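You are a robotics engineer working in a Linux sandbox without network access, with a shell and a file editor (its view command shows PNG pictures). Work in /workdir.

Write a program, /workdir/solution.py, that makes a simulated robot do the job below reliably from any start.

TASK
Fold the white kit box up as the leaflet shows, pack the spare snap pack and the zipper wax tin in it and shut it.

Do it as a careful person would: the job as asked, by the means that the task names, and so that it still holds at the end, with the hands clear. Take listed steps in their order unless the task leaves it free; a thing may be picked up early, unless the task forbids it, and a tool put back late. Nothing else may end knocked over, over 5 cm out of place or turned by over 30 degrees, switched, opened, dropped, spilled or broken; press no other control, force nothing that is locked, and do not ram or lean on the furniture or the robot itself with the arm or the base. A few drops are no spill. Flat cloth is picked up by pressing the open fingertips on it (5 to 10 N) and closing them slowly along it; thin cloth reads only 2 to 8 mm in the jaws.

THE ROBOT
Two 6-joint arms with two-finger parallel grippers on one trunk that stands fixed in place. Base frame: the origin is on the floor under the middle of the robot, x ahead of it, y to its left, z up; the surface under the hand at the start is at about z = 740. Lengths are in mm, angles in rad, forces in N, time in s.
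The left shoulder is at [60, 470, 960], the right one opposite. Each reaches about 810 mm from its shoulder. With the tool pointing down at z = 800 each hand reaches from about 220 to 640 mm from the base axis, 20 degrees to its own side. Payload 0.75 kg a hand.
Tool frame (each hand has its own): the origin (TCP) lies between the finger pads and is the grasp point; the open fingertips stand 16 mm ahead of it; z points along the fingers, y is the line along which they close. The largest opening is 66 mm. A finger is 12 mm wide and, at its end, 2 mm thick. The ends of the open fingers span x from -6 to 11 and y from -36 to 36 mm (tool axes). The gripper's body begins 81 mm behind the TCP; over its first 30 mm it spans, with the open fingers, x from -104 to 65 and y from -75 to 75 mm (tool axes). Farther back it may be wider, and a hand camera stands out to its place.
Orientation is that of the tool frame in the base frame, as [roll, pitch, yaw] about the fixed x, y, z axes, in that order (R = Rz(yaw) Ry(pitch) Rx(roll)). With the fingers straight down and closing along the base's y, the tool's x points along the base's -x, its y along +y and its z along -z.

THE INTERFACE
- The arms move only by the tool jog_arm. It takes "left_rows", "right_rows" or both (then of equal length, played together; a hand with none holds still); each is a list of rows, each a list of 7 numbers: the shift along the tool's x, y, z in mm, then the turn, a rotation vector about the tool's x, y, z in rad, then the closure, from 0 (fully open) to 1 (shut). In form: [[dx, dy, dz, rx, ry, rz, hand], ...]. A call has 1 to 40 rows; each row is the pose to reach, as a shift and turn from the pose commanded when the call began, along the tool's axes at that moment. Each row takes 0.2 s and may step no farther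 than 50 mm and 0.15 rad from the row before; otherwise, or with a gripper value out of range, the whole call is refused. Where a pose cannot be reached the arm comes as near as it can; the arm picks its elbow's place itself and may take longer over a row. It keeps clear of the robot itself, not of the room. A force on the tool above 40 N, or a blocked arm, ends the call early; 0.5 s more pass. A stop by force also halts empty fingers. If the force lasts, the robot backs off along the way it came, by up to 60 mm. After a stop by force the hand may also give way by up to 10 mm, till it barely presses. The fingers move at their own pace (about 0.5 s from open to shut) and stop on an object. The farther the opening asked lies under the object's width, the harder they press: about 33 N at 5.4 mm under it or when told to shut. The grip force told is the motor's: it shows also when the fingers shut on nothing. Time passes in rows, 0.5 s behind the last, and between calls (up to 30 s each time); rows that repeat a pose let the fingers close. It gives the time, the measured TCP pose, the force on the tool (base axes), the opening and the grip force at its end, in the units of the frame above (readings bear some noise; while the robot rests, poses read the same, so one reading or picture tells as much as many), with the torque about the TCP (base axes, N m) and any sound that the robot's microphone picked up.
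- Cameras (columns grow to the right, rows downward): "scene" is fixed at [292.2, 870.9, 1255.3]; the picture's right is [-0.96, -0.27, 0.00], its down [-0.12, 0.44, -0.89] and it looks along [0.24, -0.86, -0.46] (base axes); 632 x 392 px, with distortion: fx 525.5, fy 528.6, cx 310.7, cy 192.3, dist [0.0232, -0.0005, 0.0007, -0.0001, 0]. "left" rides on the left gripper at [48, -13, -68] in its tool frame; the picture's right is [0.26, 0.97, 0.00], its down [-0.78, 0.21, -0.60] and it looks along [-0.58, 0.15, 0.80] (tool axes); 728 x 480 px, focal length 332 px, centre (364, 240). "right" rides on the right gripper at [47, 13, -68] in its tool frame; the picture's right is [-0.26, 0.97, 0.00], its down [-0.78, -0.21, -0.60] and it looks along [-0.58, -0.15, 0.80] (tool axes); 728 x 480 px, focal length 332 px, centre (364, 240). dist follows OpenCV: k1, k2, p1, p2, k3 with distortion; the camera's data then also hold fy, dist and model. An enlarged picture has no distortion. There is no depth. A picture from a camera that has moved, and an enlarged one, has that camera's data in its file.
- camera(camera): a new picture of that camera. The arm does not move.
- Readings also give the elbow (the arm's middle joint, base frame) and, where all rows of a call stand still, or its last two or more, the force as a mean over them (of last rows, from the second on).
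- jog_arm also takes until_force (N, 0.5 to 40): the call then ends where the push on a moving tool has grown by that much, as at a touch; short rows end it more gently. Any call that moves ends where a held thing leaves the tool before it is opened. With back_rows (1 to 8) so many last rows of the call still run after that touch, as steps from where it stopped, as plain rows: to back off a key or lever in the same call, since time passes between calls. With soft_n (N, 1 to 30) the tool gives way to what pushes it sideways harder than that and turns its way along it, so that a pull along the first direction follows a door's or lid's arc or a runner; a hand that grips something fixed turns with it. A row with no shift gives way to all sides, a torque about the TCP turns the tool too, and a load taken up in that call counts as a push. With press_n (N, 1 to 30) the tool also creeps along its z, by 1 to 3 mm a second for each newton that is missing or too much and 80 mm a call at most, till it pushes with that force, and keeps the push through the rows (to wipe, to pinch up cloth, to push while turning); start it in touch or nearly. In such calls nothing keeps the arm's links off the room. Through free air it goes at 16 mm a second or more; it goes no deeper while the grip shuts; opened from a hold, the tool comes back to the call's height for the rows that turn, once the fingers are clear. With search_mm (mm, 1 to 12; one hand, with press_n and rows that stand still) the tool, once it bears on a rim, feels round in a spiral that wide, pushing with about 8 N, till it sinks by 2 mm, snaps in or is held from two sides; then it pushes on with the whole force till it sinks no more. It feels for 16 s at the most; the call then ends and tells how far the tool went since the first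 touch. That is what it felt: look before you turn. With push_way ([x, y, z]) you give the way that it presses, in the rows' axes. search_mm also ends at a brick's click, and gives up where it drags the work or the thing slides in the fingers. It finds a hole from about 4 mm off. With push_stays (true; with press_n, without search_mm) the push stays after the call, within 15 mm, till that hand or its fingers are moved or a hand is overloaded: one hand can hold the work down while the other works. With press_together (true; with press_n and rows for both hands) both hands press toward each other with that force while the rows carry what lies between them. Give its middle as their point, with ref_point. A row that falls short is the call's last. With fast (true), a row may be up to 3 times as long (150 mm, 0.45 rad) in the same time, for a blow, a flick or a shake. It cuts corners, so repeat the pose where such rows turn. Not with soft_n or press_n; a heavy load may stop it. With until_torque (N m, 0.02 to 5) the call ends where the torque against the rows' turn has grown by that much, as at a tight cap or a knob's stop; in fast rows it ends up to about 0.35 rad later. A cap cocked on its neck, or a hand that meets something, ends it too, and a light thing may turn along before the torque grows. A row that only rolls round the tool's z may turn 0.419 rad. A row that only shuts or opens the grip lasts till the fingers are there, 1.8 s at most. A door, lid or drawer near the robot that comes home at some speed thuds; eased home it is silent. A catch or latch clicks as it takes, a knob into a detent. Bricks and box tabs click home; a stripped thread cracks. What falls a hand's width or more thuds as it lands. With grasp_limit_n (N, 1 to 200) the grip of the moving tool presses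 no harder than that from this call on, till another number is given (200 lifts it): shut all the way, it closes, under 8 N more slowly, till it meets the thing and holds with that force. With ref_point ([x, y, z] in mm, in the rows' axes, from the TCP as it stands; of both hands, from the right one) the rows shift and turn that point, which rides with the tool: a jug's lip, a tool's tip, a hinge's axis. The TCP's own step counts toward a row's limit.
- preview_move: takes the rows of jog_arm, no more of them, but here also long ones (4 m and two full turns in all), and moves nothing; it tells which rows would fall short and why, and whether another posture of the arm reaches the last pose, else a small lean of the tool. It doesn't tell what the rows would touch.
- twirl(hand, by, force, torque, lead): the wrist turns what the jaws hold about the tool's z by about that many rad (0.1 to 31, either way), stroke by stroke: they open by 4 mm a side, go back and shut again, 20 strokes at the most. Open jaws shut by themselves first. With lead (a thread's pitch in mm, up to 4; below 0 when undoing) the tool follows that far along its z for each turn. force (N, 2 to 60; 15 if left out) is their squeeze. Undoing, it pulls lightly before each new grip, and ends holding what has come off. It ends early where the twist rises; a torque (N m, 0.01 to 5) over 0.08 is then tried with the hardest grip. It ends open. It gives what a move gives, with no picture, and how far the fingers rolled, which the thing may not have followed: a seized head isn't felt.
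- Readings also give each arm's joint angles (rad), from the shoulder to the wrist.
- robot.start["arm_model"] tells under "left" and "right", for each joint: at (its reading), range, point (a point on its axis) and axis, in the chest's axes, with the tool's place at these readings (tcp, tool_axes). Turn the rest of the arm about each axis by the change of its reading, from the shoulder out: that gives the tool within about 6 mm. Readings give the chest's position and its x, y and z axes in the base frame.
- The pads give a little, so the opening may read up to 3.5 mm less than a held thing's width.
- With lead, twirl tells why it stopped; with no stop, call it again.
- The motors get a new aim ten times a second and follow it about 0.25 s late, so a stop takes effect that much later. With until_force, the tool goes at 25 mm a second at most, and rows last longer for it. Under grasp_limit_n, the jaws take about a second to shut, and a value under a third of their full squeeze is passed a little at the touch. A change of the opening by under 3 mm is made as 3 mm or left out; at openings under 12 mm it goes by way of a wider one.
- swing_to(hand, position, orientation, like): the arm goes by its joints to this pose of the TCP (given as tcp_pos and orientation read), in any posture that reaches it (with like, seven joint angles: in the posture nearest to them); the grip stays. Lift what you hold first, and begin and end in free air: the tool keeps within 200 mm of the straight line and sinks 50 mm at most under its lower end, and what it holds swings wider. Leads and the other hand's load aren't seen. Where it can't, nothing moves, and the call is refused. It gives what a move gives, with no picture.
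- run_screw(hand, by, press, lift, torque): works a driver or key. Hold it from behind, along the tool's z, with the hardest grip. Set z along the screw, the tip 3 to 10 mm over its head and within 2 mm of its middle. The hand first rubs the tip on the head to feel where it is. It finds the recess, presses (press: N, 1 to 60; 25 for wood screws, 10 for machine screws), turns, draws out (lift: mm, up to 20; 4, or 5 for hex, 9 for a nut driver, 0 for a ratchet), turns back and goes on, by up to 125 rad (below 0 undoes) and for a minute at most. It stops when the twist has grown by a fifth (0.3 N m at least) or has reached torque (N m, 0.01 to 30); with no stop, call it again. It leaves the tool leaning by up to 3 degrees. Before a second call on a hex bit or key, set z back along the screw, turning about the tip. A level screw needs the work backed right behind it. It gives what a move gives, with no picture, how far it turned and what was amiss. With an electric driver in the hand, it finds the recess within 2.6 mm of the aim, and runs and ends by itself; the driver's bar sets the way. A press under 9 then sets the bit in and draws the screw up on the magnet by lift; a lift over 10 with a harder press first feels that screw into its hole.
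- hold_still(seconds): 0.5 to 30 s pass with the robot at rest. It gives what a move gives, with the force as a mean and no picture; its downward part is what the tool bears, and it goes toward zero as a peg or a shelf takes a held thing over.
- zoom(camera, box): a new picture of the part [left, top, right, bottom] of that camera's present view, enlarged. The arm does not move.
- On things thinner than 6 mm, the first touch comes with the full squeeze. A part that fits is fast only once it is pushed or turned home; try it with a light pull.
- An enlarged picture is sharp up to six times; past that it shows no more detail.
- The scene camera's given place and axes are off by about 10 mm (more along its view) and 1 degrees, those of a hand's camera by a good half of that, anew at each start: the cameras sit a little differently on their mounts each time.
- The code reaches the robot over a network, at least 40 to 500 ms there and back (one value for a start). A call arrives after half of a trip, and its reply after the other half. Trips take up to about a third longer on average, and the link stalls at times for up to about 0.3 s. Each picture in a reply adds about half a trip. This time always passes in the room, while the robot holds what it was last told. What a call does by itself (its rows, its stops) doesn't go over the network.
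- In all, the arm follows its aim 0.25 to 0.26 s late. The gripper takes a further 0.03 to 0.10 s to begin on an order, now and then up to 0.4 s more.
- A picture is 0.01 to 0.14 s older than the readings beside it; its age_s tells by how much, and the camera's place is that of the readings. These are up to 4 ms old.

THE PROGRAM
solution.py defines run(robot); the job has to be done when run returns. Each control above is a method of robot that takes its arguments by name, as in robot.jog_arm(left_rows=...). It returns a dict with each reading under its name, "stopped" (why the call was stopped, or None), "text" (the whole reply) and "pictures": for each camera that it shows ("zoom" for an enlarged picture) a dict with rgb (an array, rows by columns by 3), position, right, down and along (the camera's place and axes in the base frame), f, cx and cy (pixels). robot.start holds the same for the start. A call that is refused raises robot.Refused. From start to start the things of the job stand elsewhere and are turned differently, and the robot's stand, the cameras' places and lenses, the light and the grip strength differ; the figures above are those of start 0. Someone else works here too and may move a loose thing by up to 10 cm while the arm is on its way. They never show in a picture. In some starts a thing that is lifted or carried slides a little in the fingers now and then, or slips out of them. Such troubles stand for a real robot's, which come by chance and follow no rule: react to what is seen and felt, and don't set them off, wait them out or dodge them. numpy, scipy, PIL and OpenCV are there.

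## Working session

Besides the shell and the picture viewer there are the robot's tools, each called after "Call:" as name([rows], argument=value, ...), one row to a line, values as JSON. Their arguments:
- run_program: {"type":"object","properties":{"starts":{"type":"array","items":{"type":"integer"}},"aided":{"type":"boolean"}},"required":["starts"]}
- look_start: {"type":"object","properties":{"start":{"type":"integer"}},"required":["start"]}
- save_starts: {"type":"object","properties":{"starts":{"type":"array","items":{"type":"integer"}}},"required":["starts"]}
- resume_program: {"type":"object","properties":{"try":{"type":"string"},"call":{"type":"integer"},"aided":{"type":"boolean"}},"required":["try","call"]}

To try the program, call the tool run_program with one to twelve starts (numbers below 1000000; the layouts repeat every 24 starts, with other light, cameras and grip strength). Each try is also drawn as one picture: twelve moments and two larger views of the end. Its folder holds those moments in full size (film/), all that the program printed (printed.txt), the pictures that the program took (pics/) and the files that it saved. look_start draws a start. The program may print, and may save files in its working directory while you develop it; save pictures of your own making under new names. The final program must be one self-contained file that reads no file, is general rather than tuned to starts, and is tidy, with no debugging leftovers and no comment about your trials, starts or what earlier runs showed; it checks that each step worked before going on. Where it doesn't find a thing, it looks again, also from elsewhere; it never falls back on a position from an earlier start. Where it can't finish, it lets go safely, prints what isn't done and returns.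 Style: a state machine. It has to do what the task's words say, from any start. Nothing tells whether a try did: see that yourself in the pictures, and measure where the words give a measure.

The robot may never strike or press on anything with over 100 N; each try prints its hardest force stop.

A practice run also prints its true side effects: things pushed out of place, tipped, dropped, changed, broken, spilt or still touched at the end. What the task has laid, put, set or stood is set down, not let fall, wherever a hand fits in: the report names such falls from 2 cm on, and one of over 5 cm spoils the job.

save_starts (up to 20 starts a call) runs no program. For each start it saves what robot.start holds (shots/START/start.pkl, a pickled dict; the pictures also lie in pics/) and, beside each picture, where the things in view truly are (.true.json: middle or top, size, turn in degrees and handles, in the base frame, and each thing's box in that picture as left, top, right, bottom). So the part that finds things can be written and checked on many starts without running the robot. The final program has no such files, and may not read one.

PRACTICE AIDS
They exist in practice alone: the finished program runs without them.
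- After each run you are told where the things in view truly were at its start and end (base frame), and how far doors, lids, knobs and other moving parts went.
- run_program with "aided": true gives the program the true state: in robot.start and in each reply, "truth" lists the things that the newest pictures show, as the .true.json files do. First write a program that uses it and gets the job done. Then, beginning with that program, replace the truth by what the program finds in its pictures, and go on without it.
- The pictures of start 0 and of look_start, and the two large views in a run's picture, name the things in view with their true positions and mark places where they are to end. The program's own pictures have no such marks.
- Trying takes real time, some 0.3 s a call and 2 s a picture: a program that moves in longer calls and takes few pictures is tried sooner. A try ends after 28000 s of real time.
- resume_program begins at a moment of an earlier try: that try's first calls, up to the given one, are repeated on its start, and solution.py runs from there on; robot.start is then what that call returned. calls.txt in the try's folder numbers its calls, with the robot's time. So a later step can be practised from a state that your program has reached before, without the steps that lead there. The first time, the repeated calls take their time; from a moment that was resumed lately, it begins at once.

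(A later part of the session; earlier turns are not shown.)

```bash
cd /workdir && cat src/job.py && cat src/ops.py
```

```text
from pack import *
from collections import Counter
# ---8<---
# ---------------------------------------------------------------- the job

# For each kind of panel: how far it is turned, for how many seconds, how far at most, where it should come to rest, and where at least.
BENDS = {"side": (158, 6, 168, 88.5, 85), "front": (92, 3, 92, 45, 28), "wing": (168, 5, 176, 97, 92),
         "flap": (120, 2, 135, 60, 48), "back": (97, 4, 100, 40, 28)}
ATTEMPTS = 5


class Job(Packer):
    """The state machine. Each state does one thing, looks at the result, and names the state to go on with."""

    def __init__(self, robot):
        super().__init__(robot)
        self.tops = {name: bend[0] for name, bend in BENDS.items()}
        self.attempts = Counter()
        self.interrupted = None

    def attempt(self, what):
        self.attempts[what] += 1
        if self.attempts[what] > ATTEMPTS:
            raise GiveUp(f"{what} did not work")

    def bend(self, *names):
        """Folds the first of the panels that does not stand high enough yet; tells whether there was one."""
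        _, seconds, most, rest, least = BENDS[kind(names[0])]
        for name in names:
            if self.box.angles[name] < least:
                self.attempt(f"folding {name}")
                self.turn_up(name, self.tops[kind(name)], seconds, rest)
                self.look()
                if self.box.angles[name] > 0.7 * rest:
                    self.tops[kind(name)] = min(most, self.tops[kind(name)] + (rest - self.box.angles[name]) / SET)
                return True
        return False

    def survey(self):
        self.attempt("finding the box")
        self.calibrate()
        self.look()
        return "sides"

    def sides(self):
        return "sides" if self.bend(("side", -1), ("side", 1)) else "ears"

    def ears(self):
        for s, w in itertools.product((-1, 1), (1, -1)):
            if self.box.angles["ear", s, w] < 65:
                self.attempt(f"folding {'ear', s, w}")
                self.fold_ear(s, w)
                self.look()
                return "ears"
        return "front"

    def front(self):
        return "front" if self.bend("front") else "roll"

    def roll(self):
        self.attempt("rolling the front wall")
        self.roll_front()
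        return "lock" if self.stays_rolled() else "roll"

    def stays_rolled(self):
        self.box = self.box.bent(ROLLED)
        self.unsure = ["front"] if self.clicks >= 2 else ["front", "top", "inner"]
        self.look()
        if rolled := self.box.angles["front"] > 80 and self.curl() > 150:
            self.box = self.box.bent(ROLLED)
        return rolled

    def lock(self):
        """Presses the tabs home. If their clicks are not heard, it presses over each and looks whether the wall stays rolled."""
        self.attempt("locking the tabs")
        for across in (0, 47, -47):
            self.lock_tabs(across)
            if self.clicks >= 2:
                break
        return "wings" if self.stays_rolled() else "roll"

    def wings(self):
        return "wings" if self.bend(("wing", -1), ("wing", 1)) else "flap"

    def flap(self):
        return "flap" if self.bend("flap") else "back"

    def back(self):
        return "back" if self.bend("back") else "pack"

    def pack(self):
        for item in self.items:
            if not item.seen:
                self.search(item)
            item.packed = item.put and self.lies_inside(item)
        if not any(item.packed for item in self.items):
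            self.arrange(lambda rig: rig.plan_shut(), *STATIONS["lid"])
        if not (left := [item for item in self.items if not item.packed]):
            return "lower"
        if near := [item for item in left if self.imagine(self.box, lambda rig: rig.plan_transfer(item))]:
            self.attempt(f"packing the {near[0].name}")
            self.transfer(near[0])
        else:
            item = min(left, key=lambda item: self.room.depth(item.T[:3, 3]))
            self.attempt(f"drawing the {item.name} nearer")
            self.fetch(item)
        self.look()
        return "pack"

    def lower(self):
        self.attempt("lowering the lid")
        if self.slope() > 159:
            self.reach_for_lid()
            return "shut"
        self.lower_lid()
        return "tuck"

    def tuck(self):
        self.attempt("tucking the flap in")
        self.follow()
        if self.tuck_flap(106 + 3 * self.attempts["tucking the flap in"]) and self.flap_inside():
            return "shut"
        self.turn_lid(TUCK_SLOPE - 2, 20, [0])
        return "tuck"

    def shut(self):
        self.press_lid()
        self.wait(3)
        self.look()
        return "done" if self.slope() > 172 else "lower"

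    def recover(self):
        self.back_off()
        if self.interrupted != "survey":
            self.look()
        return "lower" if self.interrupted in ("tuck", "shut") else self.interrupted

    def back_off(self):
        """Puts back a thing that is still held, lets go of the card, and takes the hands away."""
        if self.held and self.holds_item():
            self.set_down(self.held[2])
        self.held = None
        for hand in HANDS:
            self.grip(hand, min(OPEN, self[hand].gap + 20), grasp_limit_n=200)
        self.park(*HANDS)

    def run(self, state="survey"):
        while state != "done":
            try:
                state = getattr(self, state)()
            except Stuck as trouble:
                print(f"In state {state}: {trouble}.")
                self.attempt(f"getting on in state {state}")
                if state != "recover":
                    self.interrupted, state = state, "recover"
from job import *
from dev import extra
import pickle,time,os
np.set_printoptions(precision=1,suppress=True,linewidth=200)
import builtins,sys
if 'mock' not in sys.argv[0] and os.path.exists('solution.py') and os.getcwd()!='/workdir':
    _P=builtins.print;_L=open('log.txt','w',buffering=1);builtins.print=lambda *a,**k:_P(*a,file=_L)
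NAMES={'front':'front wall','top':'wall top','inner':'inner wall','back':'back wall','lid':'lid','flap':'lid flap'}
for s,n in ((-1,'left'),(1,'right')):
    NAMES['side',s]=n+' side';NAMES['wing',s]=n+' lid wing';NAMES['ear',s,-1]=n+' front ear';NAMES['ear',s,1]=n+' back ear'
def short(k): return k if isinstance(k,str) else k[0][0]+''.join('-+'[x>0] for x in k[1:])
def packv(v):
    d={k:x for k,x in v.__dict__.items() if k not in('smooth','hidden','shade','rgb','pallor')};d['png']=cv2.imencode('.png',v.rgb)[1];return d
def unpackv(d):
    v=View(dict(rgb=cv2.imdecode(d['png'],1),f=d['focus'][0],fy=d['focus'][1],cx=d['centre'][0],cy=d['centre'][1],position=d['told'][:3,3],right=d['told'][:3,0],down=d['told'][:3,1],along=d['told'][:3,2]),d['camera'],d['tool']);v.eye=d['eye'];return v
def fmt(A): return ' '.join(f'{short(k)}={v:.0f}' for k,v in A.items() if abs(v)>.9 and not(k[0] in('side','ear') and A.get('inner',0)>80 and abs(v-91)<3.5))
class Ops(Job):
    truth=None;t=0;n=0;mock=False;cheat=True;stop=None;cap=760
    def take(s,r):
        super().take(r)
        if s.truth is None: s.truth={};s.n=-1
        s.t=r.get('time_s',s.t);s.n+=1
        if s.n>s.cap: raise GiveUp('cap')
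        for t in r.get('truth') or []:
            k=t['name'].replace('white kit box ','');o=s.truth.get(k)
            if o and 'centre' in t and k in('white kit box','spare snap pack','zipper wax tin') and (math.dist(o['centre'],t['centre'])>25 or t['tilt']>6 and t['tilt']>o['tilt']+3): print('  ~',s.n,k,o['centre'],'->',t['centre'],'tilt',t['tilt']) if k!='white kit box' or not s.__dict__.get('moving') else 0
            s.truth[k]=t
        e=[l for l in extra(r) if l.strip()] if 'text' in r else []
        if e and 'time_s' in r and len(r.get('pictures') or [])<2: print('  !',s.n,[l[:160] for l in e])
        return r
    def true_angles(s): return {k:float(s.truth[n]['now']) for k,n in NAMES.items() if n in s.truth}
    def true_error(s):
        t=s.truth.get('white kit box')
        return f"tilt {t['tilt']} true-est {np.r_[np.array(t['centre'][:2])-s.box.T[:2,3],(t['yaw']-s.box.yaw+90)%180-90]}" if t else ''
    def views(s):
        s.last=super().views();return s.last
    def follow(s):
        if s.mock: s.unsure=[];return [1]
        before,creases=s.box,list(s.unsure)
        import rig;t0=rig.track;got=[]
        rig.track=lambda *a:(got.append(t0(*a)),got[0])[1]
        r=super().follow();rig.track=t0;A=s.true_angles()
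        o='est: '+' '.join(f'{short(k)}={v:.0f}' for k,v in got[0].box.angles.items() if k in creases or abs(v-A.get(k,v))>9)+f' fit {got[0].share:.2f}'
        print(f'look #{s.n} t={s.t:.0f}',fmt(A),o,'moved',offset(s.box.T,before.T)[[0,1,5]]/[1,1,RAD],s.true_error())
        pickle.dump(dict(views=[packv(v) for v in s.last],creases=creases,before=before,box=s.box,true=A,truth=s.truth.get('white kit box'),hands={h:s[h].step for h in HANDS},items=[it.T for it in s.items],n=s.n),open('looks.pkl','ab'))
        return r
    def spot_items(s,views):
        if s.mock:
            for it in s.items:
                t=s.truth[it.name];it.seen=True
                if it.T is None: it.T=pose(rot(Z*t['yaw']*RAD),[*t['centre'][:2],TABLE])
            return
        super().spot_items(views)
        print('    items',*[None if not it.seen else (np.array(s.truth[it.name]['centre'][:2])-it.T[:2,3]).round() if it.name in s.truth else it.T[:2,3].round() for it in s.items])
    def confirm(s):
        if s.mock: return
        import rig;F=rig.Fit;got=[]
        rig.Fit=lambda *a,**k:(got.append(F(*a,**k)),got[0])[1]
        try: super().confirm()
        finally: rig.Fit=F;f=got[0];print('    confirm',f.expected,round(f.share,2),offset(f.box.T,s.box.T)[[0,1,5]]/[1,1,RAD])
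    def probe(s,hand,step=None):
        if s.mock or not s.truth: print('    probe gap',s[hand].gap,'F',s[hand].force,'err',None if step is None else s[hand].tip-tip_of(step.T));return
        F=s[hand].force;s.picture('scene');print('    probe',fmt(s.true_angles()),s.true_error(),'gap',s[hand].gap,'F',F,'err',None if step is None else s[hand].tip-tip_of(step.T))
    def aim_at(s,hand,item):
        if s.mock: return True
        T=item.T;r=super().aim_at(hand,item);print('    aim',r,None if item.T is None else offset(item.T,T)[[0,1,5]]/[1,1,RAD]);return r
    def attempt(s,what):
        print('#--',what,s.attempts[what]+1,'call',s.n);super().attempt(what)
    def press(b,force=HOLD,**steps):
        if len(steps)==1:
            for h,st in steps.items(): print('  holder',h,apply(inv(b.box.T),tip_of(st.T))[:2].round(),'pitch',round(math.asin(-st.T[2,2])/RAD))
        super().press(force,**steps)
    def carry(b,goal):
        print('#carry',goal.T[:2,3],round(goal.yaw));b.moving=1;super().carry(goal)
    def slide(b,goal):
        print('#slide',goal.T[:2,3],round(goal.yaw));b.moving=1;super().slide(goal)
    def arrange(b,*a):
        r=super().arrange(*a);b.moving=0;return r
    def fetch(s,item):
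        print('#fetch',item.name)
        if s.mock: w=s.plan_fetch(item)[1]
        super().fetch(item)
        if s.mock: item.T=pose(p=tip_of(w[-1].T)-tip_of(w[0].T))@item.T
    def search(s,item):
        print('#search',item.name);super().search(item)
    def roll_front(s):
        r=super().roll_front();s.clicks+=2*s.mock;return r
    def flap_inside(s):
        if s.mock: return True
        r=super().flap_inside();print('    flap inside',r,fmt(s.true_angles()));return r
    def calibrate(s):
        super().calibrate();print('misfits',s.calibration.misfits,'room',round(heading_of(s.room.inward),1),round(s.room.edge),round(s.room.back))
    def save(s,tag):
        if s.mock: return
        d={k:v for k,v in s.__dict__.items() if k not in('robot','reply','last')};c=d['calibration']=copy.copy(s.calibration);c.fits=[]
        v=d['scene']=copy.copy(s.scene);v.rgb=v.smooth=v.hidden=v.shade=v.pallor=None
        pickle.dump(d,open(f'state_{s.n}.pkl','wb'));print('#== state',tag,'call',s.n)
    @classmethod
    def load(c,robot,path):
        s=c.__new__(c);s.__dict__.update(pickle.load(open(path,'rb')));s.robot=robot;s.reply=robot.start
        for it in s.items: it.seen=getattr(it,'seen',it.T is not None);it.put=getattr(it,'put',it.packed)
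        s.__dict__={'unsure':[],'held':None}|s.__dict__
        return s
def _saving(name):
    def state(s):
        if name==s.stop: return 'done'
        s.save(name);return getattr(Job,name)(s)
    setattr(Ops,name,state)
for _n in 'sides ears front roll lock wings flap back pack lower tuck shut'.split(): _saving(_n)
def go(robot,path=None,state='survey',**k):
    b=Ops.load(robot,path) if path else Ops(robot);b.__dict__.update(k)
    try: b.run(state);print('END done')
    except (Stuck,GiveUp) as e: print('END',e)
    return b
def auto(robot,cands,**k):
    """cands: (run,call,state); picks the one whose arms match the start"""
    def d(c):
        a=pickle.load(open(f'/workdir/runs/{c[0]}/state_{c[1]}.pkl','rb'))
        return abs(a['t']-robot.start['time_s'])
    c=min(cands,key=d);print('resume',c,d(c));return go(robot,f'/workdir/runs/{c[0]}/state_{c[1]}.pkl',c[2],**k)
```

Call:
resume_program(try="066_start46", call=306, aided=true)

```text
start 46: the program ran to its end; ended at 752 s after 70 calls; force stops 0; side effects: none; picture: runs/069_start46/film.png
truly, at the start (base frame, mm): white kit box middle [370.0, -21.0, 741.0], turned -6.0 degrees; spare snap pack middle [547.0, -222.0, 749.0], turned -143.0 degrees; white kit box inside top [371.0, -20.0, 743.0], turned -6.0 degrees; zipper wax tin middle [456.0, -292.0, 749.0], turned 74.0 degrees; white kit box back wall middle [380.0, 72.0, 741.0], turned to -0.0 degrees (shut 90.0, open 0.0); white kit box left back ear middle [267.0, 83.0, 741.0], turned to 0.0 degrees (shut 90.0, open 0.0); white kit box left side middle [257.0, -9.0, 741.0], turned to -0.0 degrees (shut 90.0, open 0.0); white kit box lid middle [390.0, 161.0, 741.0], turned to -0.0 degrees (shut 90.0, open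 0.0); white kit box right back ear middle [494.0, 59.0, 741.0], turned to 0.0 degrees (shut 90.0, open 0.0); white kit box right side middle [484.0, -34.0, 741.0], turned to 0.0 degrees (shut 90.0, open 0.0); white kit box front wall middle [360.0, -115.0, 741.0], turned to -0.0 degrees (shut 90.0, open 0.0); white kit box left lid wing middle [288.0, 175.0, 741.0], turned to 0.0 degrees (shut 90.0, open 0.0); white kit box left front ear middle [247.0, -101.0, 741.0], turned to -0.0 degrees (shut 90.0, open 0.0); white kit box wall top middle [357.0, -146.0, 741.0], turned to -0.0 degrees (shut 90.0, open 0.0); white kit box right lid wing middle [492.0, 153.0, 741.0], turned to 0.0 degrees (shut 90.0, open 0.0); white kit box right front ear middle [474.0, -126.0, 741.0], turned to -0.0 degrees (shut 90.0, open 0.0)
truly, at the end (base frame, mm): white kit box middle [318.0, 30.0, 742.0], turned -9.0 degrees; spare snap pack middle [547.0, -222.0, 749.0], turned -143.0 degrees; white kit box inside top [318.0, 31.0, 743.0], turned -9.0 degrees; zipper wax tin middle [456.0, -292.0, 749.0], turned 74.0 degrees; white kit box right back ear middle [387.0, 81.0, 772.0], turned to 94.0 degrees (shut 90.0, open 0.0); white kit box left back ear middle [271.0, 100.0, 770.0], turned to 92.4 degrees (shut 90.0, open 0.0); white kit box back wall middle [333.0, 123.0, 742.0], turned to 0.0 degrees (shut 90.0, open 0.0); white kit box right side middle [406.0, 16.0, 769.0], turned to 84.7 degrees (shut 90.0, open 0.0); white kit box inner wall middle [307.0, -46.0, 802.0], turned to 71.0 degrees (shut 90.0, open 0.0); white kit box left side middle [232.0, 43.0, 769.0], turned to 88.7 degrees (shut 90.0, open 0.0); white kit box right front ear middle [367.0, -45.0, 772.0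], turned to 83.2 degrees (shut 90.0, open 0.0); white kit box left front ear middle [251.0, -24.0, 770.0], turned to 89.6 degrees (shut 90.0, open 0.0); white kit box front wall middle [305.0, -53.0, 763.0], turned to 51.7 degrees (shut 90.0, open 0.0); white kit box wall top middle [303.0, -70.0, 788.0], turned to 34.1 degrees (shut 90.0, open 0.0); white kit box lid middle [346.0, 211.0, 741.0], turned to -0.0 degrees (shut 90.0, open 0.0); white kit box right lid wing middle [448.0, 198.0, 742.0], turned to 0.1 degrees (shut 90.0, open 0.0)
truly, parts that move: white kit box back wall turns from 90 (shut) to 0 (open) degrees: -0 at the start, -0 to -0 on the way, 0 at the end; white kit box left back ear turns from 90 (shut) to 0 (open) degrees: 0 at the start, 0 to 92.4 on the way, 92.4 at the end; white kit box left side turns from 90 (shut) to 0 (open) degrees: -0 at the start, -0 to 88.8 on the way, 88.7 at the end; white kit box lid turns from 90 (shut) to 0 (open) degrees: -0 at the start, -0 to -0 on the way, -0 at the end; white kit box right back ear turns from 90 (shut) to 0 (open) degrees: 0 at the start, 0 to 94.1 on the way, 94 at the end; white kit box right side turns from 90 (shut) to 0 (open) degrees: 0 at the start, 0 to 87.9 on the way, 84.7 at the end; white kit box front wall turns from 90 (shut) to 0 (open) degrees: -0 at the start, -0 to 90.5 on the way, 51.7 at the end; white kit box left lid wing turns from 90 (shut) to 0 (open) degrees: 0 at the start, 0 to 0.2 on the way, 0.2 at the end
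```

```bash
cd /workdir && cat src/base.py src/motion.py
```

```text
import copy
import math
import numpy as np
import cv2
from scipy.spatial.transform import Rotation

X, Y, Z = np.eye(3)
RAD = math.pi / 180


class Stuck(Exception):
    """A step cannot be done, or did not work."""


class GiveUp(Exception):
    """A step has failed too often."""


def unit(v):
    v = np.asarray(v, float)
    return v / np.linalg.norm(v)


def rot(vector):
    return cv2.Rodrigues(np.asarray(vector, float))[0]


def rotvec(matrix):
    axis = np.array([matrix[2, 1] - matrix[1, 2], matrix[0, 2] - matrix[2, 0], matrix[1, 0] - matrix[0, 1]]) / 2
    sine, cosine = np.linalg.norm(axis), (np.trace(matrix) - 1) / 2
    if cosine < -0.99:
        return Rotation.from_matrix(matrix).as_rotvec()
    return axis * (math.atan2(sine, cosine) / sine) if sine > 1e-12 else axis


def pose(R=None, p=(0, 0, 0)):
    T = np.eye(4)
    if R is not None:
        T[:3, :3] = R
    T[:3, 3] = p
    return T


def inv(T):
    return pose(T[:3, :3].T, -T[:3, :3].T @ T[:3, 3])


def apply(T, points):
    return np.asarray(points, float) @ T[:3, :3].T + T[:3, 3]


def turn_about(point, vector):
    R = rot(vector)
    return pose(R, np.asarray(point, float) - R @ np.asarray(point, float))


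def blend(A, B, t):
    return pose(A[:3, :3] @ rot(t * rotvec(A[:3, :3].T @ B[:3, :3])), (1 - t) * A[:3, 3] + t * B[:3, 3])


def axes(z, x=None, y=None):
    z = unit(z)
    if x is not None:
        x = unit(np.asarray(x, float) - z * (z @ x))
        return np.column_stack([x, np.cross(z, x), z])
    y = unit(np.asarray(y, float) - z * (z @ y))
    return np.column_stack([np.cross(y, z), y, z])


def wrap(a):
    return (a + math.pi) % (2 * math.pi) - math.pi
from base import *
# ---8<---
# ---------------------------------------------------------------- arms

HANDS = ("left", "right")
OTHER = {"left": "right", "right": "left"}
SHOULDER = {"left": np.array([60.0, 470, 960]), "right": np.array([60.0, -470, 960])}
UPPER_ARM, FOREARM, WRIST, ELBOW_OFFSET = 305.9, 300.0, 199.8, 0.1965
JOINT_LOW = np.array([-3.05, -1.7, 0.035, -3.05, -1.833, -3.05])
JOINT_HIGH = np.array([3.05, 1.222, 3.107, 3.05, 2.199, 3.05])
STIFFNESS = np.array([43, 265, 227, 10, 37, 10]) * 1000.0
TIP = 16.0
OPEN = 66.0


def joints(hand, T):
    """Joint angles that put the tool at T (elbow up), stretched out where T is too far."""
    R = T[:3, :3]
    w = T[:3, 3] - WRIST * R[:, 2] - SHOULDER[hand]
    azimuth, radius = math.atan2(w[1], w[0]), math.hypot(w[0], w[1])
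    d = min(max(math.hypot(radius, w[2]), 50), UPPER_ARM + FOREARM - 1e-6)
    bend = math.acos((d * d - UPPER_ARM ** 2 - FOREARM ** 2) / (2 * UPPER_ARM * FOREARM))
    lean = math.atan2(radius, w[2]) - math.atan2(FOREARM * math.sin(bend), UPPER_ARM + FOREARM * math.cos(bend))
    M = (rot(Z * azimuth) @ rot(Y * (lean + bend))).T @ R
    return np.array([azimuth, lean - ELBOW_OFFSET, bend + ELBOW_OFFSET, math.atan2(M[1, 2], M[0, 2]),
                     math.acos(min(max(M[2, 2], -1), 1)), math.atan2(M[2, 1], -M[2, 0])])


def chain(hand, q):
    """The axis of each joint, a point on it, and the tool's pose."""
    links = (0 * Z, rot(Y * ELBOW_OFFSET) @ Z * UPPER_ARM, FOREARM * Z, 0 * Z, 0 * Z, WRIST * Z)
    R, p, directions, points = np.eye(3), SHOULDER[hand], [], []
    for angle, axis, link in zip(q, (Z, Y, Y, Z, Y, Z), links):
        directions.append(R @ axis)
        points.append(p)
        R = R @ rot(axis * angle)
        p = p + R @ link
    return np.array(directions), np.array(points), pose(R, p)


def forward(hand, q):
    return chain(hand, q)[2]


def tip_of(T):
    return apply(T, TIP * Z)


def trailing(hand, T):
    """How far each joint trails its command by friction, when turning forward and when turning back."""
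    radius = np.linalg.norm((T[:3, 3] - SHOULDER[hand])[:2])
    return (np.array([-3.5, 2, -2.5, -5, -4.5, -5]) / 1000,
            np.array([3.2, 6.7 + 0.072 * radius, 15.3, 5, 5, 5]) / 1000)


class Step:
    """A pose for the tool, with the opening of its fingers and the force that their tips are to push with."""

    def __init__(self, T, gap=None, push=(0, 0, 0)):
        self.T, self.gap, self.push = T, gap, np.array(push, float)

    def toward(self, other, t):
        return Step(blend(self.T, other.T, t), (1 - t) * self.gap + t * other.gap, (1 - t) * self.push + t * other.push)

    def shifted(self, shift):
        return Step(pose(p=shift) @ self.T, self.gap)


class Arm:
    """Keeps track of one arm's command and leads it by the offsets, friction and softness of its joints."""

    def __init__(self, hand, reading):
        self.hand = hand
        self.offset = np.zeros(6)
        self.read(reading)
        self.aim = Step(self.told, self.gap)
        self.push = np.zeros(3)

    def read(self, reading):
        R = Rotation.from_euler("xyz", reading[self.hand + "_orientation"]).as_matrix()
        self.told = pose(R, reading[self.hand + "_tcp_pos"])
        self.q = joints(self.hand, self.told)
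        self.gap = reading[self.hand + "_finger_gap"]
        self.force = np.array(reading[self.hand + "_ft_force"], float)

    @property
    def now(self):
        return forward(self.hand, self.q + self.offset)

    @property
    def tip(self):
        return tip_of(self.now)

    @property
    def step(self):
        return Step(self.now, self.aim.gap, self.push)

    def spare(self, T):
        """How far (rad) the arm is at T from its nearest limit or dead point; negative if T is out of reach."""
        q = joints(self.hand, T)
        told = q - self.offset
        return min((told - JOINT_LOW).min() - 0.08, (JOINT_HIGH - told).min() - 0.08, min(q[4], told[4]) - 0.2,
                   min(q[2], told[2]) - ELBOW_OFFSET - 0.2)

    def loaded(self, step):
        """The joint readings that the motors have to aim at for a step, friction aside."""
        q = joints(self.hand, step.T)
        if step.push.any():
            directions, points, _ = chain(self.hand, q)
            q = q + np.cross(directions, tip_of(step.T) - points) @ step.push / STIFFNESS
        return q - self.offset

    def lead(self, steps):
        """Commands that make the tool pass through the steps."""
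        last = self.loaded(self.step)
        lag = wrap(last - joints(self.hand, self.aim.T))
        self.way = np.zeros(6)
        commands = []
        for step in steps:
            q = self.loaded(step)
            change = wrap(q - last)
            moved = np.abs(change) > 0.0015
            self.way[moved] = np.sign(change[moved])
            last = np.where(moved, q, last)
            ahead, back = trailing(self.hand, step.T)
            lag = np.where(self.way > 0, ahead, np.where(self.way < 0, back, lag))
            commands.append(Step(forward(self.hand, q - lag), step.gap))
        self.push = steps[-1].push
        return commands

    def relearn(self):
        """After a move through free air, the reading tells where the command must lie."""
        ahead, back = trailing(self.hand, self.told)
        lag = np.clip(wrap(self.q - joints(self.hand, self.aim.T)), ahead, back)
        lag = np.where(self.way > 0, ahead, np.where(self.way < 0, back, lag))
        self.aim = Step(forward(self.hand, self.q - lag), self.aim.gap)


def between(paths, mm, rad):
    """Fills in equally long lists of steps so that no hand goes farther than mm or rad at a time."""
    filled = {hand: [] for hand in paths}
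    for i in range(1, len(next(iter(paths.values())))):
        count = 1
        for path in paths.values():
            a, b = path[i - 1], path[i]
            D = inv(a.T) @ b.T
            count = max(count, math.ceil(np.linalg.norm(D[:3, 3]) / mm), math.ceil(np.linalg.norm(b.push - a.push) / 4),
                        math.ceil(np.linalg.norm(rotvec(D[:3, :3])) / rad))
        for hand, path in paths.items():
            filled[hand] += [path[i - 1].toward(path[i], (k + 1) / count) for k in range(count)]
    return filled


class Arms:
    def __init__(self, robot):
        self.robot = robot
        self.arm = {hand: Arm(hand, robot.start) for hand in HANDS}
        self.clicks = 0
        self.take(robot.start)

    def __getitem__(self, hand):
        return self.arm[hand]

    def take(self, reply):
        self.reply = reply
        self.clicks += sum(line.count("click") for line in reply.get("text", "").splitlines() if line.startswith("heard"))
        for hand, arm in self.arm.items():
            if hand + "_tcp_pos" in reply:
                arm.read(reply)
        return reply

    def send(self, commands, **options):
        """Plays commands; returns False if the robot stopped early or fell short."""
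        commands = between({hand: [self[hand].aim] + path for hand, path in commands.items()}, 48, 0.145)
        for first in range(0, len(next(iter(commands.values()))), 40):
            rows = {}
            for hand, path in commands.items():
                rows[hand + "_rows"] = []
                for step in path[first:first + 40]:
                    D = inv(self[hand].aim.T) @ step.T
                    row = [*D[:3, 3], *rotvec(D[:3, :3]), np.clip(1 - step.gap / OPEN, 0, 1)]
                    rows[hand + "_rows"].append([float(value) for value in row])
                self[hand].aim = step
            self.take(self.robot.jog_arm(**rows, **options))
            if self.reply["stopped"] or "out of reach" in self.reply["text"]:
                for hand in commands:
                    self[hand].aim, self[hand].push = Step(self[hand].told, self[hand].aim.gap), np.zeros(3)
                return False
        return True

    def move(self, speed, free=False, **paths):
        """Moves the tools through their lists of steps, at speed in mm/s; free says that they end touching nothing."""
        paths = {hand: [self[hand].step] + path for hand, path in paths.items()}
        wanted = between(paths, speed * 0.2, min(0.12, 0.02 + speed * 0.001))
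        done = self.send({hand: self[hand].lead(path) for hand, path in wanted.items()})
        if done and free:
            for hand in paths:
                self[hand].relearn()
        return done

    def place(self, speed, within=1.5, **paths):
        """A move through free air that is corrected until the fingertips are read at their goal."""
        done = self.move(speed, True, **paths)
        for _ in range(2):
            paths = {hand: path[-1:] for hand, path in paths.items()
                     if np.linalg.norm(self[hand].tip - tip_of(path[-1].T)) > within}
            if not done or not paths:
                break
            done = self.move(speed, True, **paths)
        return done

    def grip(self, hand, gap, **options):
        return self.send({hand: [Step(self[hand].aim.T, gap)]}, **options)

    def wait(self, seconds):
        self.take(self.robot.hold_still(seconds=seconds))
```

```bash
cd /workdir && cat src/rig.py
```

```text
from things import *
# ---8<---
# ---------------------------------------------------------------- moving and looking

HOLD, SLIDE = 13.0, 10.0
# How a lid that has been let go may stand: shut, ajar with its flap inside, or sprung open.
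SHUT = {"back": 88, "lid": 93, "flap": 87}
LID_STATES = [SHUT, {"back": 87, "lid": 78, "flap": 95}, {"back": 49, "lid": 46, "flap": 60}, {"back": 45, "lid": 20, "flap": 60}]
# How a front wall that has been rolled may stand: sprung back, or upright.
ROLL_STATES = [{"front": front, "top": 35, "inner": inner} for front in (35, 50) for inner in (55, 75)]
ROLL_STATES.append({"front": 90, "top": 85, "inner": 95})
PARKED = {hand: Step(holding(pointing(-e * 65, 74, 0), TIP * Z, [330, e * 220, 980]), OPEN) for hand, e in zip(HANDS, (1, -1))}


class Rig(Arms):
    """The two arms and the cameras, with what is known of the table and the box."""

    def __init__(self, robot):
        super().__init__(robot)
        self.scene = View(robot.start["pictures"]["scene"], "scene")
        self.calibration = Calibration(self.scene)
        self.box, self.room = Box.at(450, 0, 0), None
        self.unsure = []
        self.items = kit()

    @property
    def obstacles(self):
        return np.vstack([np.empty((0, 3))] + [item.points() for item in self.items if item.T is not None])

    # -- looking

    def picture(self, camera):
        picture = self.take(self.robot.camera(camera=camera))["pictures"][camera]
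        view = View(picture, camera, self[camera].q if camera in HANDS else None)
        view.eye = self.calibration.eye(view)
        return view

    def close_up(self, points, margin=25):
        """An enlarged picture of the points from the scene camera."""
        self.scene.eye = self.calibration.eye(self.scene)
        pixels = self.scene.project(points)
        low, high = pixels.min(0) - margin, pixels.max(0) + margin
        frame = np.r_[low, high].clip(0, np.tile(self.scene.size, 2))
        view = View(self.take(self.robot.zoom(camera="scene", box=[int(c) for c in frame]))["pictures"]["zoom"], "scene")
        view.eye = self.calibration.eye(view)
        return view

    def viewpoints(self, hand, count):
        """Poses that show the flat blank to a hand's camera from very different postures of the arm."""
        poses, other = [], Sweep(OTHER[hand], [self[OTHER[hand]].step])
        for far in (220, 300, 380, 460):
            for u, v, turn, pitch, roll in itertools.product(
                    (-40, 40), (-50, 50, 130), (-60, -30, 0, 30, 60), (55, 70, 85), (0, 60, -60, 110, -110)):
                target = self.box.point(u, v)
                R = pointing(heading_of(target - SHOULDER[hand]) + turn, pitch, roll)
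                step = Step(holding(R, apply(MOUNT[hand], far * Z), target), OPEN)
                if (R @ MOUNT[hand][:3, 2])[2] < -0.6 and tip_of(step.T)[2] > TABLE + 95 and self[hand].spare(step.T) > 0.12:
                    if self.roomy(hand, step, 38) and other.leaves(step) > 38:
                        poses.append((joints(hand, step.T), step))
            if far >= 300 and len(poses) > 40:
                break
        chosen = [min(poses, key=lambda p: np.linalg.norm(p[0] - self[hand].q))]
        while len(chosen) < count:
            chosen.append(max(poses, key=lambda p: min(np.linalg.norm((p[0] - c[0]) * [3, 2, 2, 1, 1, 0.5]) for c in chosen)))
        return [step for _, step in min(itertools.permutations(chosen), key=lambda order: np.abs(np.diff(
            [self[hand].q, *(q for q, _ in order), self[hand].q], axis=0)).max(1).sum())]

    def fit_blank(self, view, box, mm):
        doubt = spread(view.eye[:3, 3] - box.T[:3, 3], 10, 0.04) + np.diag([15, 15, 0.1, 0.001, 0.001, 0.05]) ** 2
        return Fit([view], box, doubt, mm=mm)

    def calibrate(self):
        """Finds the flat blank and the table, and with the blank as a target the errors of the arms and the cameras."""
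        self.park(*HANDS)
        calibration, views = self.calibration, [self.picture(camera) for camera in ("scene", *HANDS)]
        guesses = [guess for view in views for guess in search_box(view, self.box, 400, 180)[:2]]
        fit, guess = max(((self.fit_blank(views[0], guess, 30), guess) for guess in guesses), key=lambda pair: pair[0].count)
        if fit.share < 0.5:
            raise Stuck("the flat box is not to be seen")
        calibration.fits = [fit]
        self.box = calibration.solve(guess)
        self.room = Room([self.picture("scene")], self.box)
        first = self.fit_blank(self.close_up(self.box.corners()), self.box, 10)
        calibration.fits = [first]
        for hand in HANDS:
            views = []
            for step in self.viewpoints(hand, 4):
                self.travel(**{hand: step})
                views.append(self.picture(hand))
                fit = self.fit_blank(views[-1], self.box, 50)
                if fit.share > 0.7 and fit.count > 90:
                    calibration.fits.append(fit)
                    self.box = calibration.solve(self.box)
            calibration.fingers[hand] = fit_fingers(views, self[hand].gap)[:2]
            self.park(hand)
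        again = self.close_up(self.box.corners())
        again.eye = first.views[0].eye @ inv(first.views[0].told) @ again.told
        if Fit([again], first.box, np.eye(6) * 1e-8, mm=2).share < max(0.45, 0.7 * first.share):
            raise Stuck("the box was moved while the cameras were being set up")
        self.box = calibration.solve(self.box)
        for hand in HANDS:
            self[hand].offset = calibration.offsets(hand)[0]
        views = [self.picture(camera) for camera in ("scene", *HANDS)] + [copy.copy(fit.views[0]) for fit in calibration.fits[1:]]
        for view in views:
            view.eye = calibration.eye(view)
        self.room = Room(views, self.box)

    def spot(self, item, views):
        """Looks for a thing to pack, first where it was last seen."""
        fits = [item.fit(view, item.T, 6) for view in views if item.T is not None]
        if max((share for share, _ in fits), default=0) < 0.75:
            fits += [item.locate(view, place) for view in views for place in item.blobs(view, self.room)]
        share, T = max(fits, default=(0, None), key=lambda fit: fit[0])
        item.seen = share > 0.5
        if item.seen:
            item.T = T

    def lookouts(self, target):
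        """Poses from which a hand's camera looks down on a point of the table."""
        for hand in sorted(HANDS, key=lambda hand: np.linalg.norm(target - SHOULDER[hand])):
            for turn, pitch in itertools.product((0, 30, -30), (100, 90, 80, 70)):
                R = pointing(heading_of(target - SHOULDER[hand]) + turn, pitch, 0)
                step = self.above(hand, Step(holding(R, apply(MOUNT[hand], [0, -50, 300]), target), OPEN))
                if self.allowed(hand, [step]):
                    yield hand, step

    def look_around(self, last):
        """Views from the hands' cameras: of where something was last seen, and then of the whole table."""
        for target in last + [self.table_point(depth, across) for depth in (120, 270) for across in (-300, 0, 300)]:
            for hand, step in itertools.islice(self.lookouts(target), 1):
                self.travel(**{hand: step})
                view = self.picture(hand)
                self.park(hand)
                yield view

    def search(self, item):
        for view in self.look_around([] if item.T is None else [item.T[:3, 3]]):
            self.spot(item, [view])
            if item.seen:
                return
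        raise Stuck(f"the {item.name} is not to be seen")

    def table_point(self, depth, across):
        """The point of the table that lies so far in from its edge and so far to the robot's left."""
        inward = self.room.inward
        left, ahead = np.array([-inward[1], inward[0]]), (self.room.edge + depth) * inward
        return lift(ahead + left * (across - ahead[1] / left[1]), TABLE)

    def views(self):
        return [self.close_up(np.vstack([self.box.corners(), self.box.point(0, 0, 110)]))] + [self.picture(hand) for hand in HANDS]

    def follow(self):
        """Finds the box near where it should be, and how far the creases are bent that have been worked on."""
        views = self.views()
        others = [self.box.bent(angles) for angles in LID_STATES * ("lid" in self.unsure) + ROLL_STATES * ("inner" in self.unsure)]
        fit = track(views, [self.box] + others, self.unsure)
        if fit.share > 0.45:
            self.box, self.unsure = fit.box.level(), []
            return views[1:]
        return None

    def look(self):
        """Finds the box, wherever it has got to, and the things to pack."""
        scene = self.picture("scene")
        elsewhere = itertools.chain([scene], self.look_around([self.box.T[:3, 3]]))
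        expected = self.box
        while not (views := self.follow()):
            self.box = expected
            if not (view := next(elsewhere, None)):
                raise Stuck("the box is not to be seen")
            self.box = find_again([view] + [self.picture(hand) for hand in HANDS], expected).box.level()
        self.spot_items([scene] + views)

    def confirm(self):
        """Makes sure that nobody has moved the box while the hands were on their way to it."""
        fit = Fit([self.close_up(self.box.corners())], self.box, ON_TABLE, mm=8)
        if fit.expected > 80 and fit.share < 0.2:
            raise Stuck("the box is no longer where it was")

    def spot_items(self, views):
        for item in self.items:
            self.spot(item, views)

    # -- moving through free air

    def roomy(self, hand, step, margin=8):
        """Whether the hand keeps off the table, the robot's stand and what stands behind the box."""
        points = apply(step.T, hand_shape(hand, 6 * round(step.gap / 6))[0][:88])
        if points[32:, 2].min() < TABLE + margin or ((points[:, 0] < STAND[0]) & (points[:, 2] < STAND[1])).any():
            return False
        if self.room is None:
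            return True
        if points[:, 2].min() < TABLE - 2:
            tips, roots = points[:32].reshape(2, 4, 4, 3).swapaxes(0, 1)[:2]
            fingers = np.linspace(tips, roots, 25)
            if self.room.depth(fingers[fingers[..., 2] < TABLE + 1]).max() > -6:
                return False
        return self.room.depth(points).max() < self.room.back - margin and clearance(hand, step, self.obstacles) > margin

    def allowed(self, hand, steps):
        return all(self[hand].spare(step.T) > 0 and self.roomy(hand, step) for step in steps)

    def above(self, hand, step, height=None):
        """The same pose, high enough to pass over the box."""
        height = height or max(self.box.corners()[:, 2].max(), TABLE + 25) + 25
        return step.shifted(Z * max(0, height - hand_points(hand, step)[:, 2].min()))

    def route(self, hand, start, goal, straight, height=None):
        """A way over the box that turns the wrist evenly in its joints; straight keeps the fingertips on a line."""
        a, b = joints(hand, start.T), joints(hand, goal.T)
        steps = []
        for t in np.linspace(0, 1, math.ceil(np.abs(b - a).max() / 0.1) + 2)[1:-1]:
            step = Step(forward(hand, a + (b - a) * t), goal.gap)
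            shift = straight * (tip_of(blend(start.T, goal.T, t)) - tip_of(step.T))
            steps.append(self.above(hand, step.shifted(shift), height))
        return steps + [goal]

    def best_route(self, hand, goal, others):
        """The way to the goal that leaves the most room to the other arm at its given steps, and that room."""
        start, taken = self[hand].step, Sweep(OTHER[hand], others)

        def room(way):
            turns = np.abs(np.diff([joints(hand, step.T) for step in [start] + way], axis=0)).max()
            return min(25, *map(taken.leaves, way)) - 50 * (turns > 0.3 or not self.allowed(hand, way[:-1]))
        best = (-np.inf, None)
        for straight in (1, 0.5, 0, None):
            way = (self.route(hand, start, goal, straight) if straight is not None else
                   self.route(hand, start, PARKED[hand], 0) + self.route(hand, PARKED[hand], goal, 0))
            best = max(best, (room(way), way), key=lambda option: option[0])
            if best[0] >= 25:
                break
        return best

    def travel(self, **goals):
        """Takes the hands to the goals, together if they have the room, else one after the other."""
        plans = {}
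        for first in goals:
            second = OTHER[first]
            room, way = self.best_route(first, goals[first], [self[second].step])
            if second not in goals:
                plans[room] = [{first: way}]
                continue
            more, last = self.best_route(second, goals[second], [self[first].step] + way)
            if min(room, more) > 15:
                plans = {room: [{first: way, second: last}]}
                break
            more, last = self.best_route(second, goals[second], [goals[first]])
            plans[min(room, more)] = [{first: way}, {second: last}]
        for ways in plans[max(plans)]:
            count = max(map(len, ways.values()))
            if not self.move(230, True, **{hand: way + way[-1:] * (count - len(way)) for hand, way in ways.items()}):
                raise Stuck("an arm was stopped on its way")

    def rise(self, *hands):
        self.move(120, True, **{hand: [self.above(hand, self[hand].step.shifted(Z))] for hand in hands})

    def park(self, *hands):
        self.rise(*hands)
        self.travel(**{hand: PARKED[hand] for hand in hands})

    def approach(self, **goals):
        """Goes over the box to the goals and down to them."""
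        self.rise(*goals)
        self.travel(**{hand: self.above(hand, goal) for hand, goal in goals.items()})
        if not any(self[hand].push.any() for hand in HANDS):
            self.confirm()
        if not self.place(100, **{hand: [goal] for hand, goal in goals.items()}):
            raise Stuck("a hand met something on its way down")

    # -- pressing on the card

    def press(self, force=HOLD, **steps):
        self.approach(**{hand: step.shifted(10 * Z) for hand, step in steps.items()})
        self.move(30, **{hand: [step, Step(step.T, step.gap, -force * Z)] for hand, step in steps.items()})

    def release(self, *hands):
        self.move(40, **{hand: [self[hand].step.shifted(0 * Z), self[hand].step.shifted(10 * Z)] for hand in hands})

    def holder(self, hand, spots, taken):
        """The best way for a hand to press on one of the spots, which are given best first."""
        options = []
        for (k, spot), turn, pitch, roll in itertools.product(
                enumerate(spots), (0, -30, 30, -60, 60), (85, 75, 66, 58, 50, 42, 34), (0, 90, -90, 180)):
            options.append((k * 3 + (85 - pitch) / 4 + abs(turn) / 30, spot, turn, pitch, roll))
        best = (-np.inf, None)
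        for _, spot, turn, pitch, roll in sorted(options, key=lambda option: option[0]):
            if self.room.depth(spot) < 15:
                continue
            step = fingertip(pointing(heading_of(spot - SHOULDER[hand]) + turn, pitch, roll), spot)
            if self.allowed(hand, [step, step.shifted(90 * Z)]):
                room = taken.leaves(step)
                if room > best[0]:
                    best = (room, step)
                if room > 12:
                    break
        if best[0] < 6:
            raise Stuck("no room for the holding hand")
        return best[1]

    # -- sliding the box over the table

    def kept_on_table(self, box):
        """The box, shifted so that it keeps off the back of the table and the things on it, and does not tip over its edge."""
        corners, inward = box.corners(), lift(self.room.inward)
        shift = min(0, self.room.back - 3 - self.room.depth(corners).max())
        shift = max(shift, 35 - self.room.depth(box.point(0, 45)),
                    (STAND[0] - 3 - corners[corners[:, 2] > TABLE + 30, 0].min(initial=1e3)) / inward[0])
        box = Box(pose(p=inward * shift) @ box.T, box.angles)
        low = card_points(box)
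        low = low[low[:, 2] < TABLE + THICKNESS + 4]
        for item in self.items:
            if item.T is not None and not item.packed:
                away = np.cross(Z, inward) * np.sign(np.cross(Z, inward) @ (box.T[:3, 3] - item.T[:3, 3]))
                ahead, aside = (low - item.T[:3, 3]) @ away, (low - item.T[:3, 3]) @ inward
                near = np.abs(aside) < 55
                shift = away * (np.sqrt(55 ** 2 - aside[near] ** 2) - ahead[near]).max(initial=0)
                box, low = Box(pose(p=shift) @ box.T, box.angles), low + shift
        return box

    def slide_path(self, goal):
        pivot = pose(p=45 * Y)
        a, b = self.box.T @ pivot, goal.T @ pivot
        count = math.ceil(max(np.linalg.norm(a[:3, 3] - b[:3, 3]) / 25, np.linalg.norm(offset(a, b)[3:]) / 0.15))
        path = [self.box]
        for t in np.linspace(0, 1, count + 1)[1:]:
            T = pose(blend(a, b, t)[:3, :3], blend(a, b, min(1, 1.6 * t))[:3, 3])
            path.append(self.kept_on_table(Box(T @ inv(pivot), self.box.angles)))
        return path

    def sliders(self, path):
        """Ways for both hands to keep a fingertip on the card while it follows the path; None if there are none."""
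        probes = [path[k] for k in sorted({round(t) for t in np.linspace(0, len(path) - 1, 4)})]
        walls = [standing(box) for box in probes]
        spots = self.box.flat_spots()

        def steps(hand, boxes, spot, pitch, roll):
            points = [box.point(*spot, 2 * HALF_CARD) for box in boxes]
            return [fingertip(pointing(heading_of(p - SHOULDER[hand]), pitch, roll), p) for p in points]

        def options(hand):
            for spot in spots:
                if min(self.room.depth(box.point(*spot)) for box in path) < 30:
                    continue
                for roll in (0, 90, -90, 180):
                    for pitch in (82, 72, 62, 52):
                        way = steps(hand, probes, spot, pitch, roll)
                        if self.allowed(hand, way) and all(clearance(hand, *pair) > 6 for pair in zip(way, walls)):
                            yield way, (spot, pitch, roll)
                            break

        def worth(pair):
            (_, (a, pitch_a, _)), (_, (b, pitch_b, _)) = pair
            return min(math.dist(a, b), 320) + min(pitch_a, pitch_b)
        for (left, one), (right, two) in sorted(itertools.product(*map(options, HANDS)), key=worth, reverse=True):
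            if math.dist(one[0], two[0]) > (170 if len(path) > 4 else 90) and all(
                    Sweep("left", [a]).leaves(b) > 18 for a, b in zip(left[::-1], right[::-1])):
                left, right = steps("left", path, *one), steps("right", path, *two)
                if all(Sweep("left", [a]).leaves(b) > 12 and a.T[1, 3] > b.T[1, 3] - 30 for a, b in zip(left, right)):
                    return {"left": left, "right": right}
        return None

    def slide(self, goal):
        """One stroke with a fingertip of each hand on the card. The card lags, so the stroke goes a little past the goal."""
        path = self.slide_path(goal)
        path.append(Box(blend(path[-2].T, path[-1].T, 1.3), goal.angles))
        while not (ways := self.sliders(path)):
            if len(path) <= 2:
                raise Stuck("the hands cannot reach the box together")
            path = path[:max(2, len(path) * 2 // 3)]
        self.press(SLIDE, **{hand: way[0] for hand, way in ways.items()})
        self.move(60, **{hand: [Step(step.T, 0.0, -SLIDE * Z) for step in way[1:]] for hand, way in ways.items()})
        self.release(*HANDS)
        self.box = path[-1]
        self.park(*HANDS)
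```

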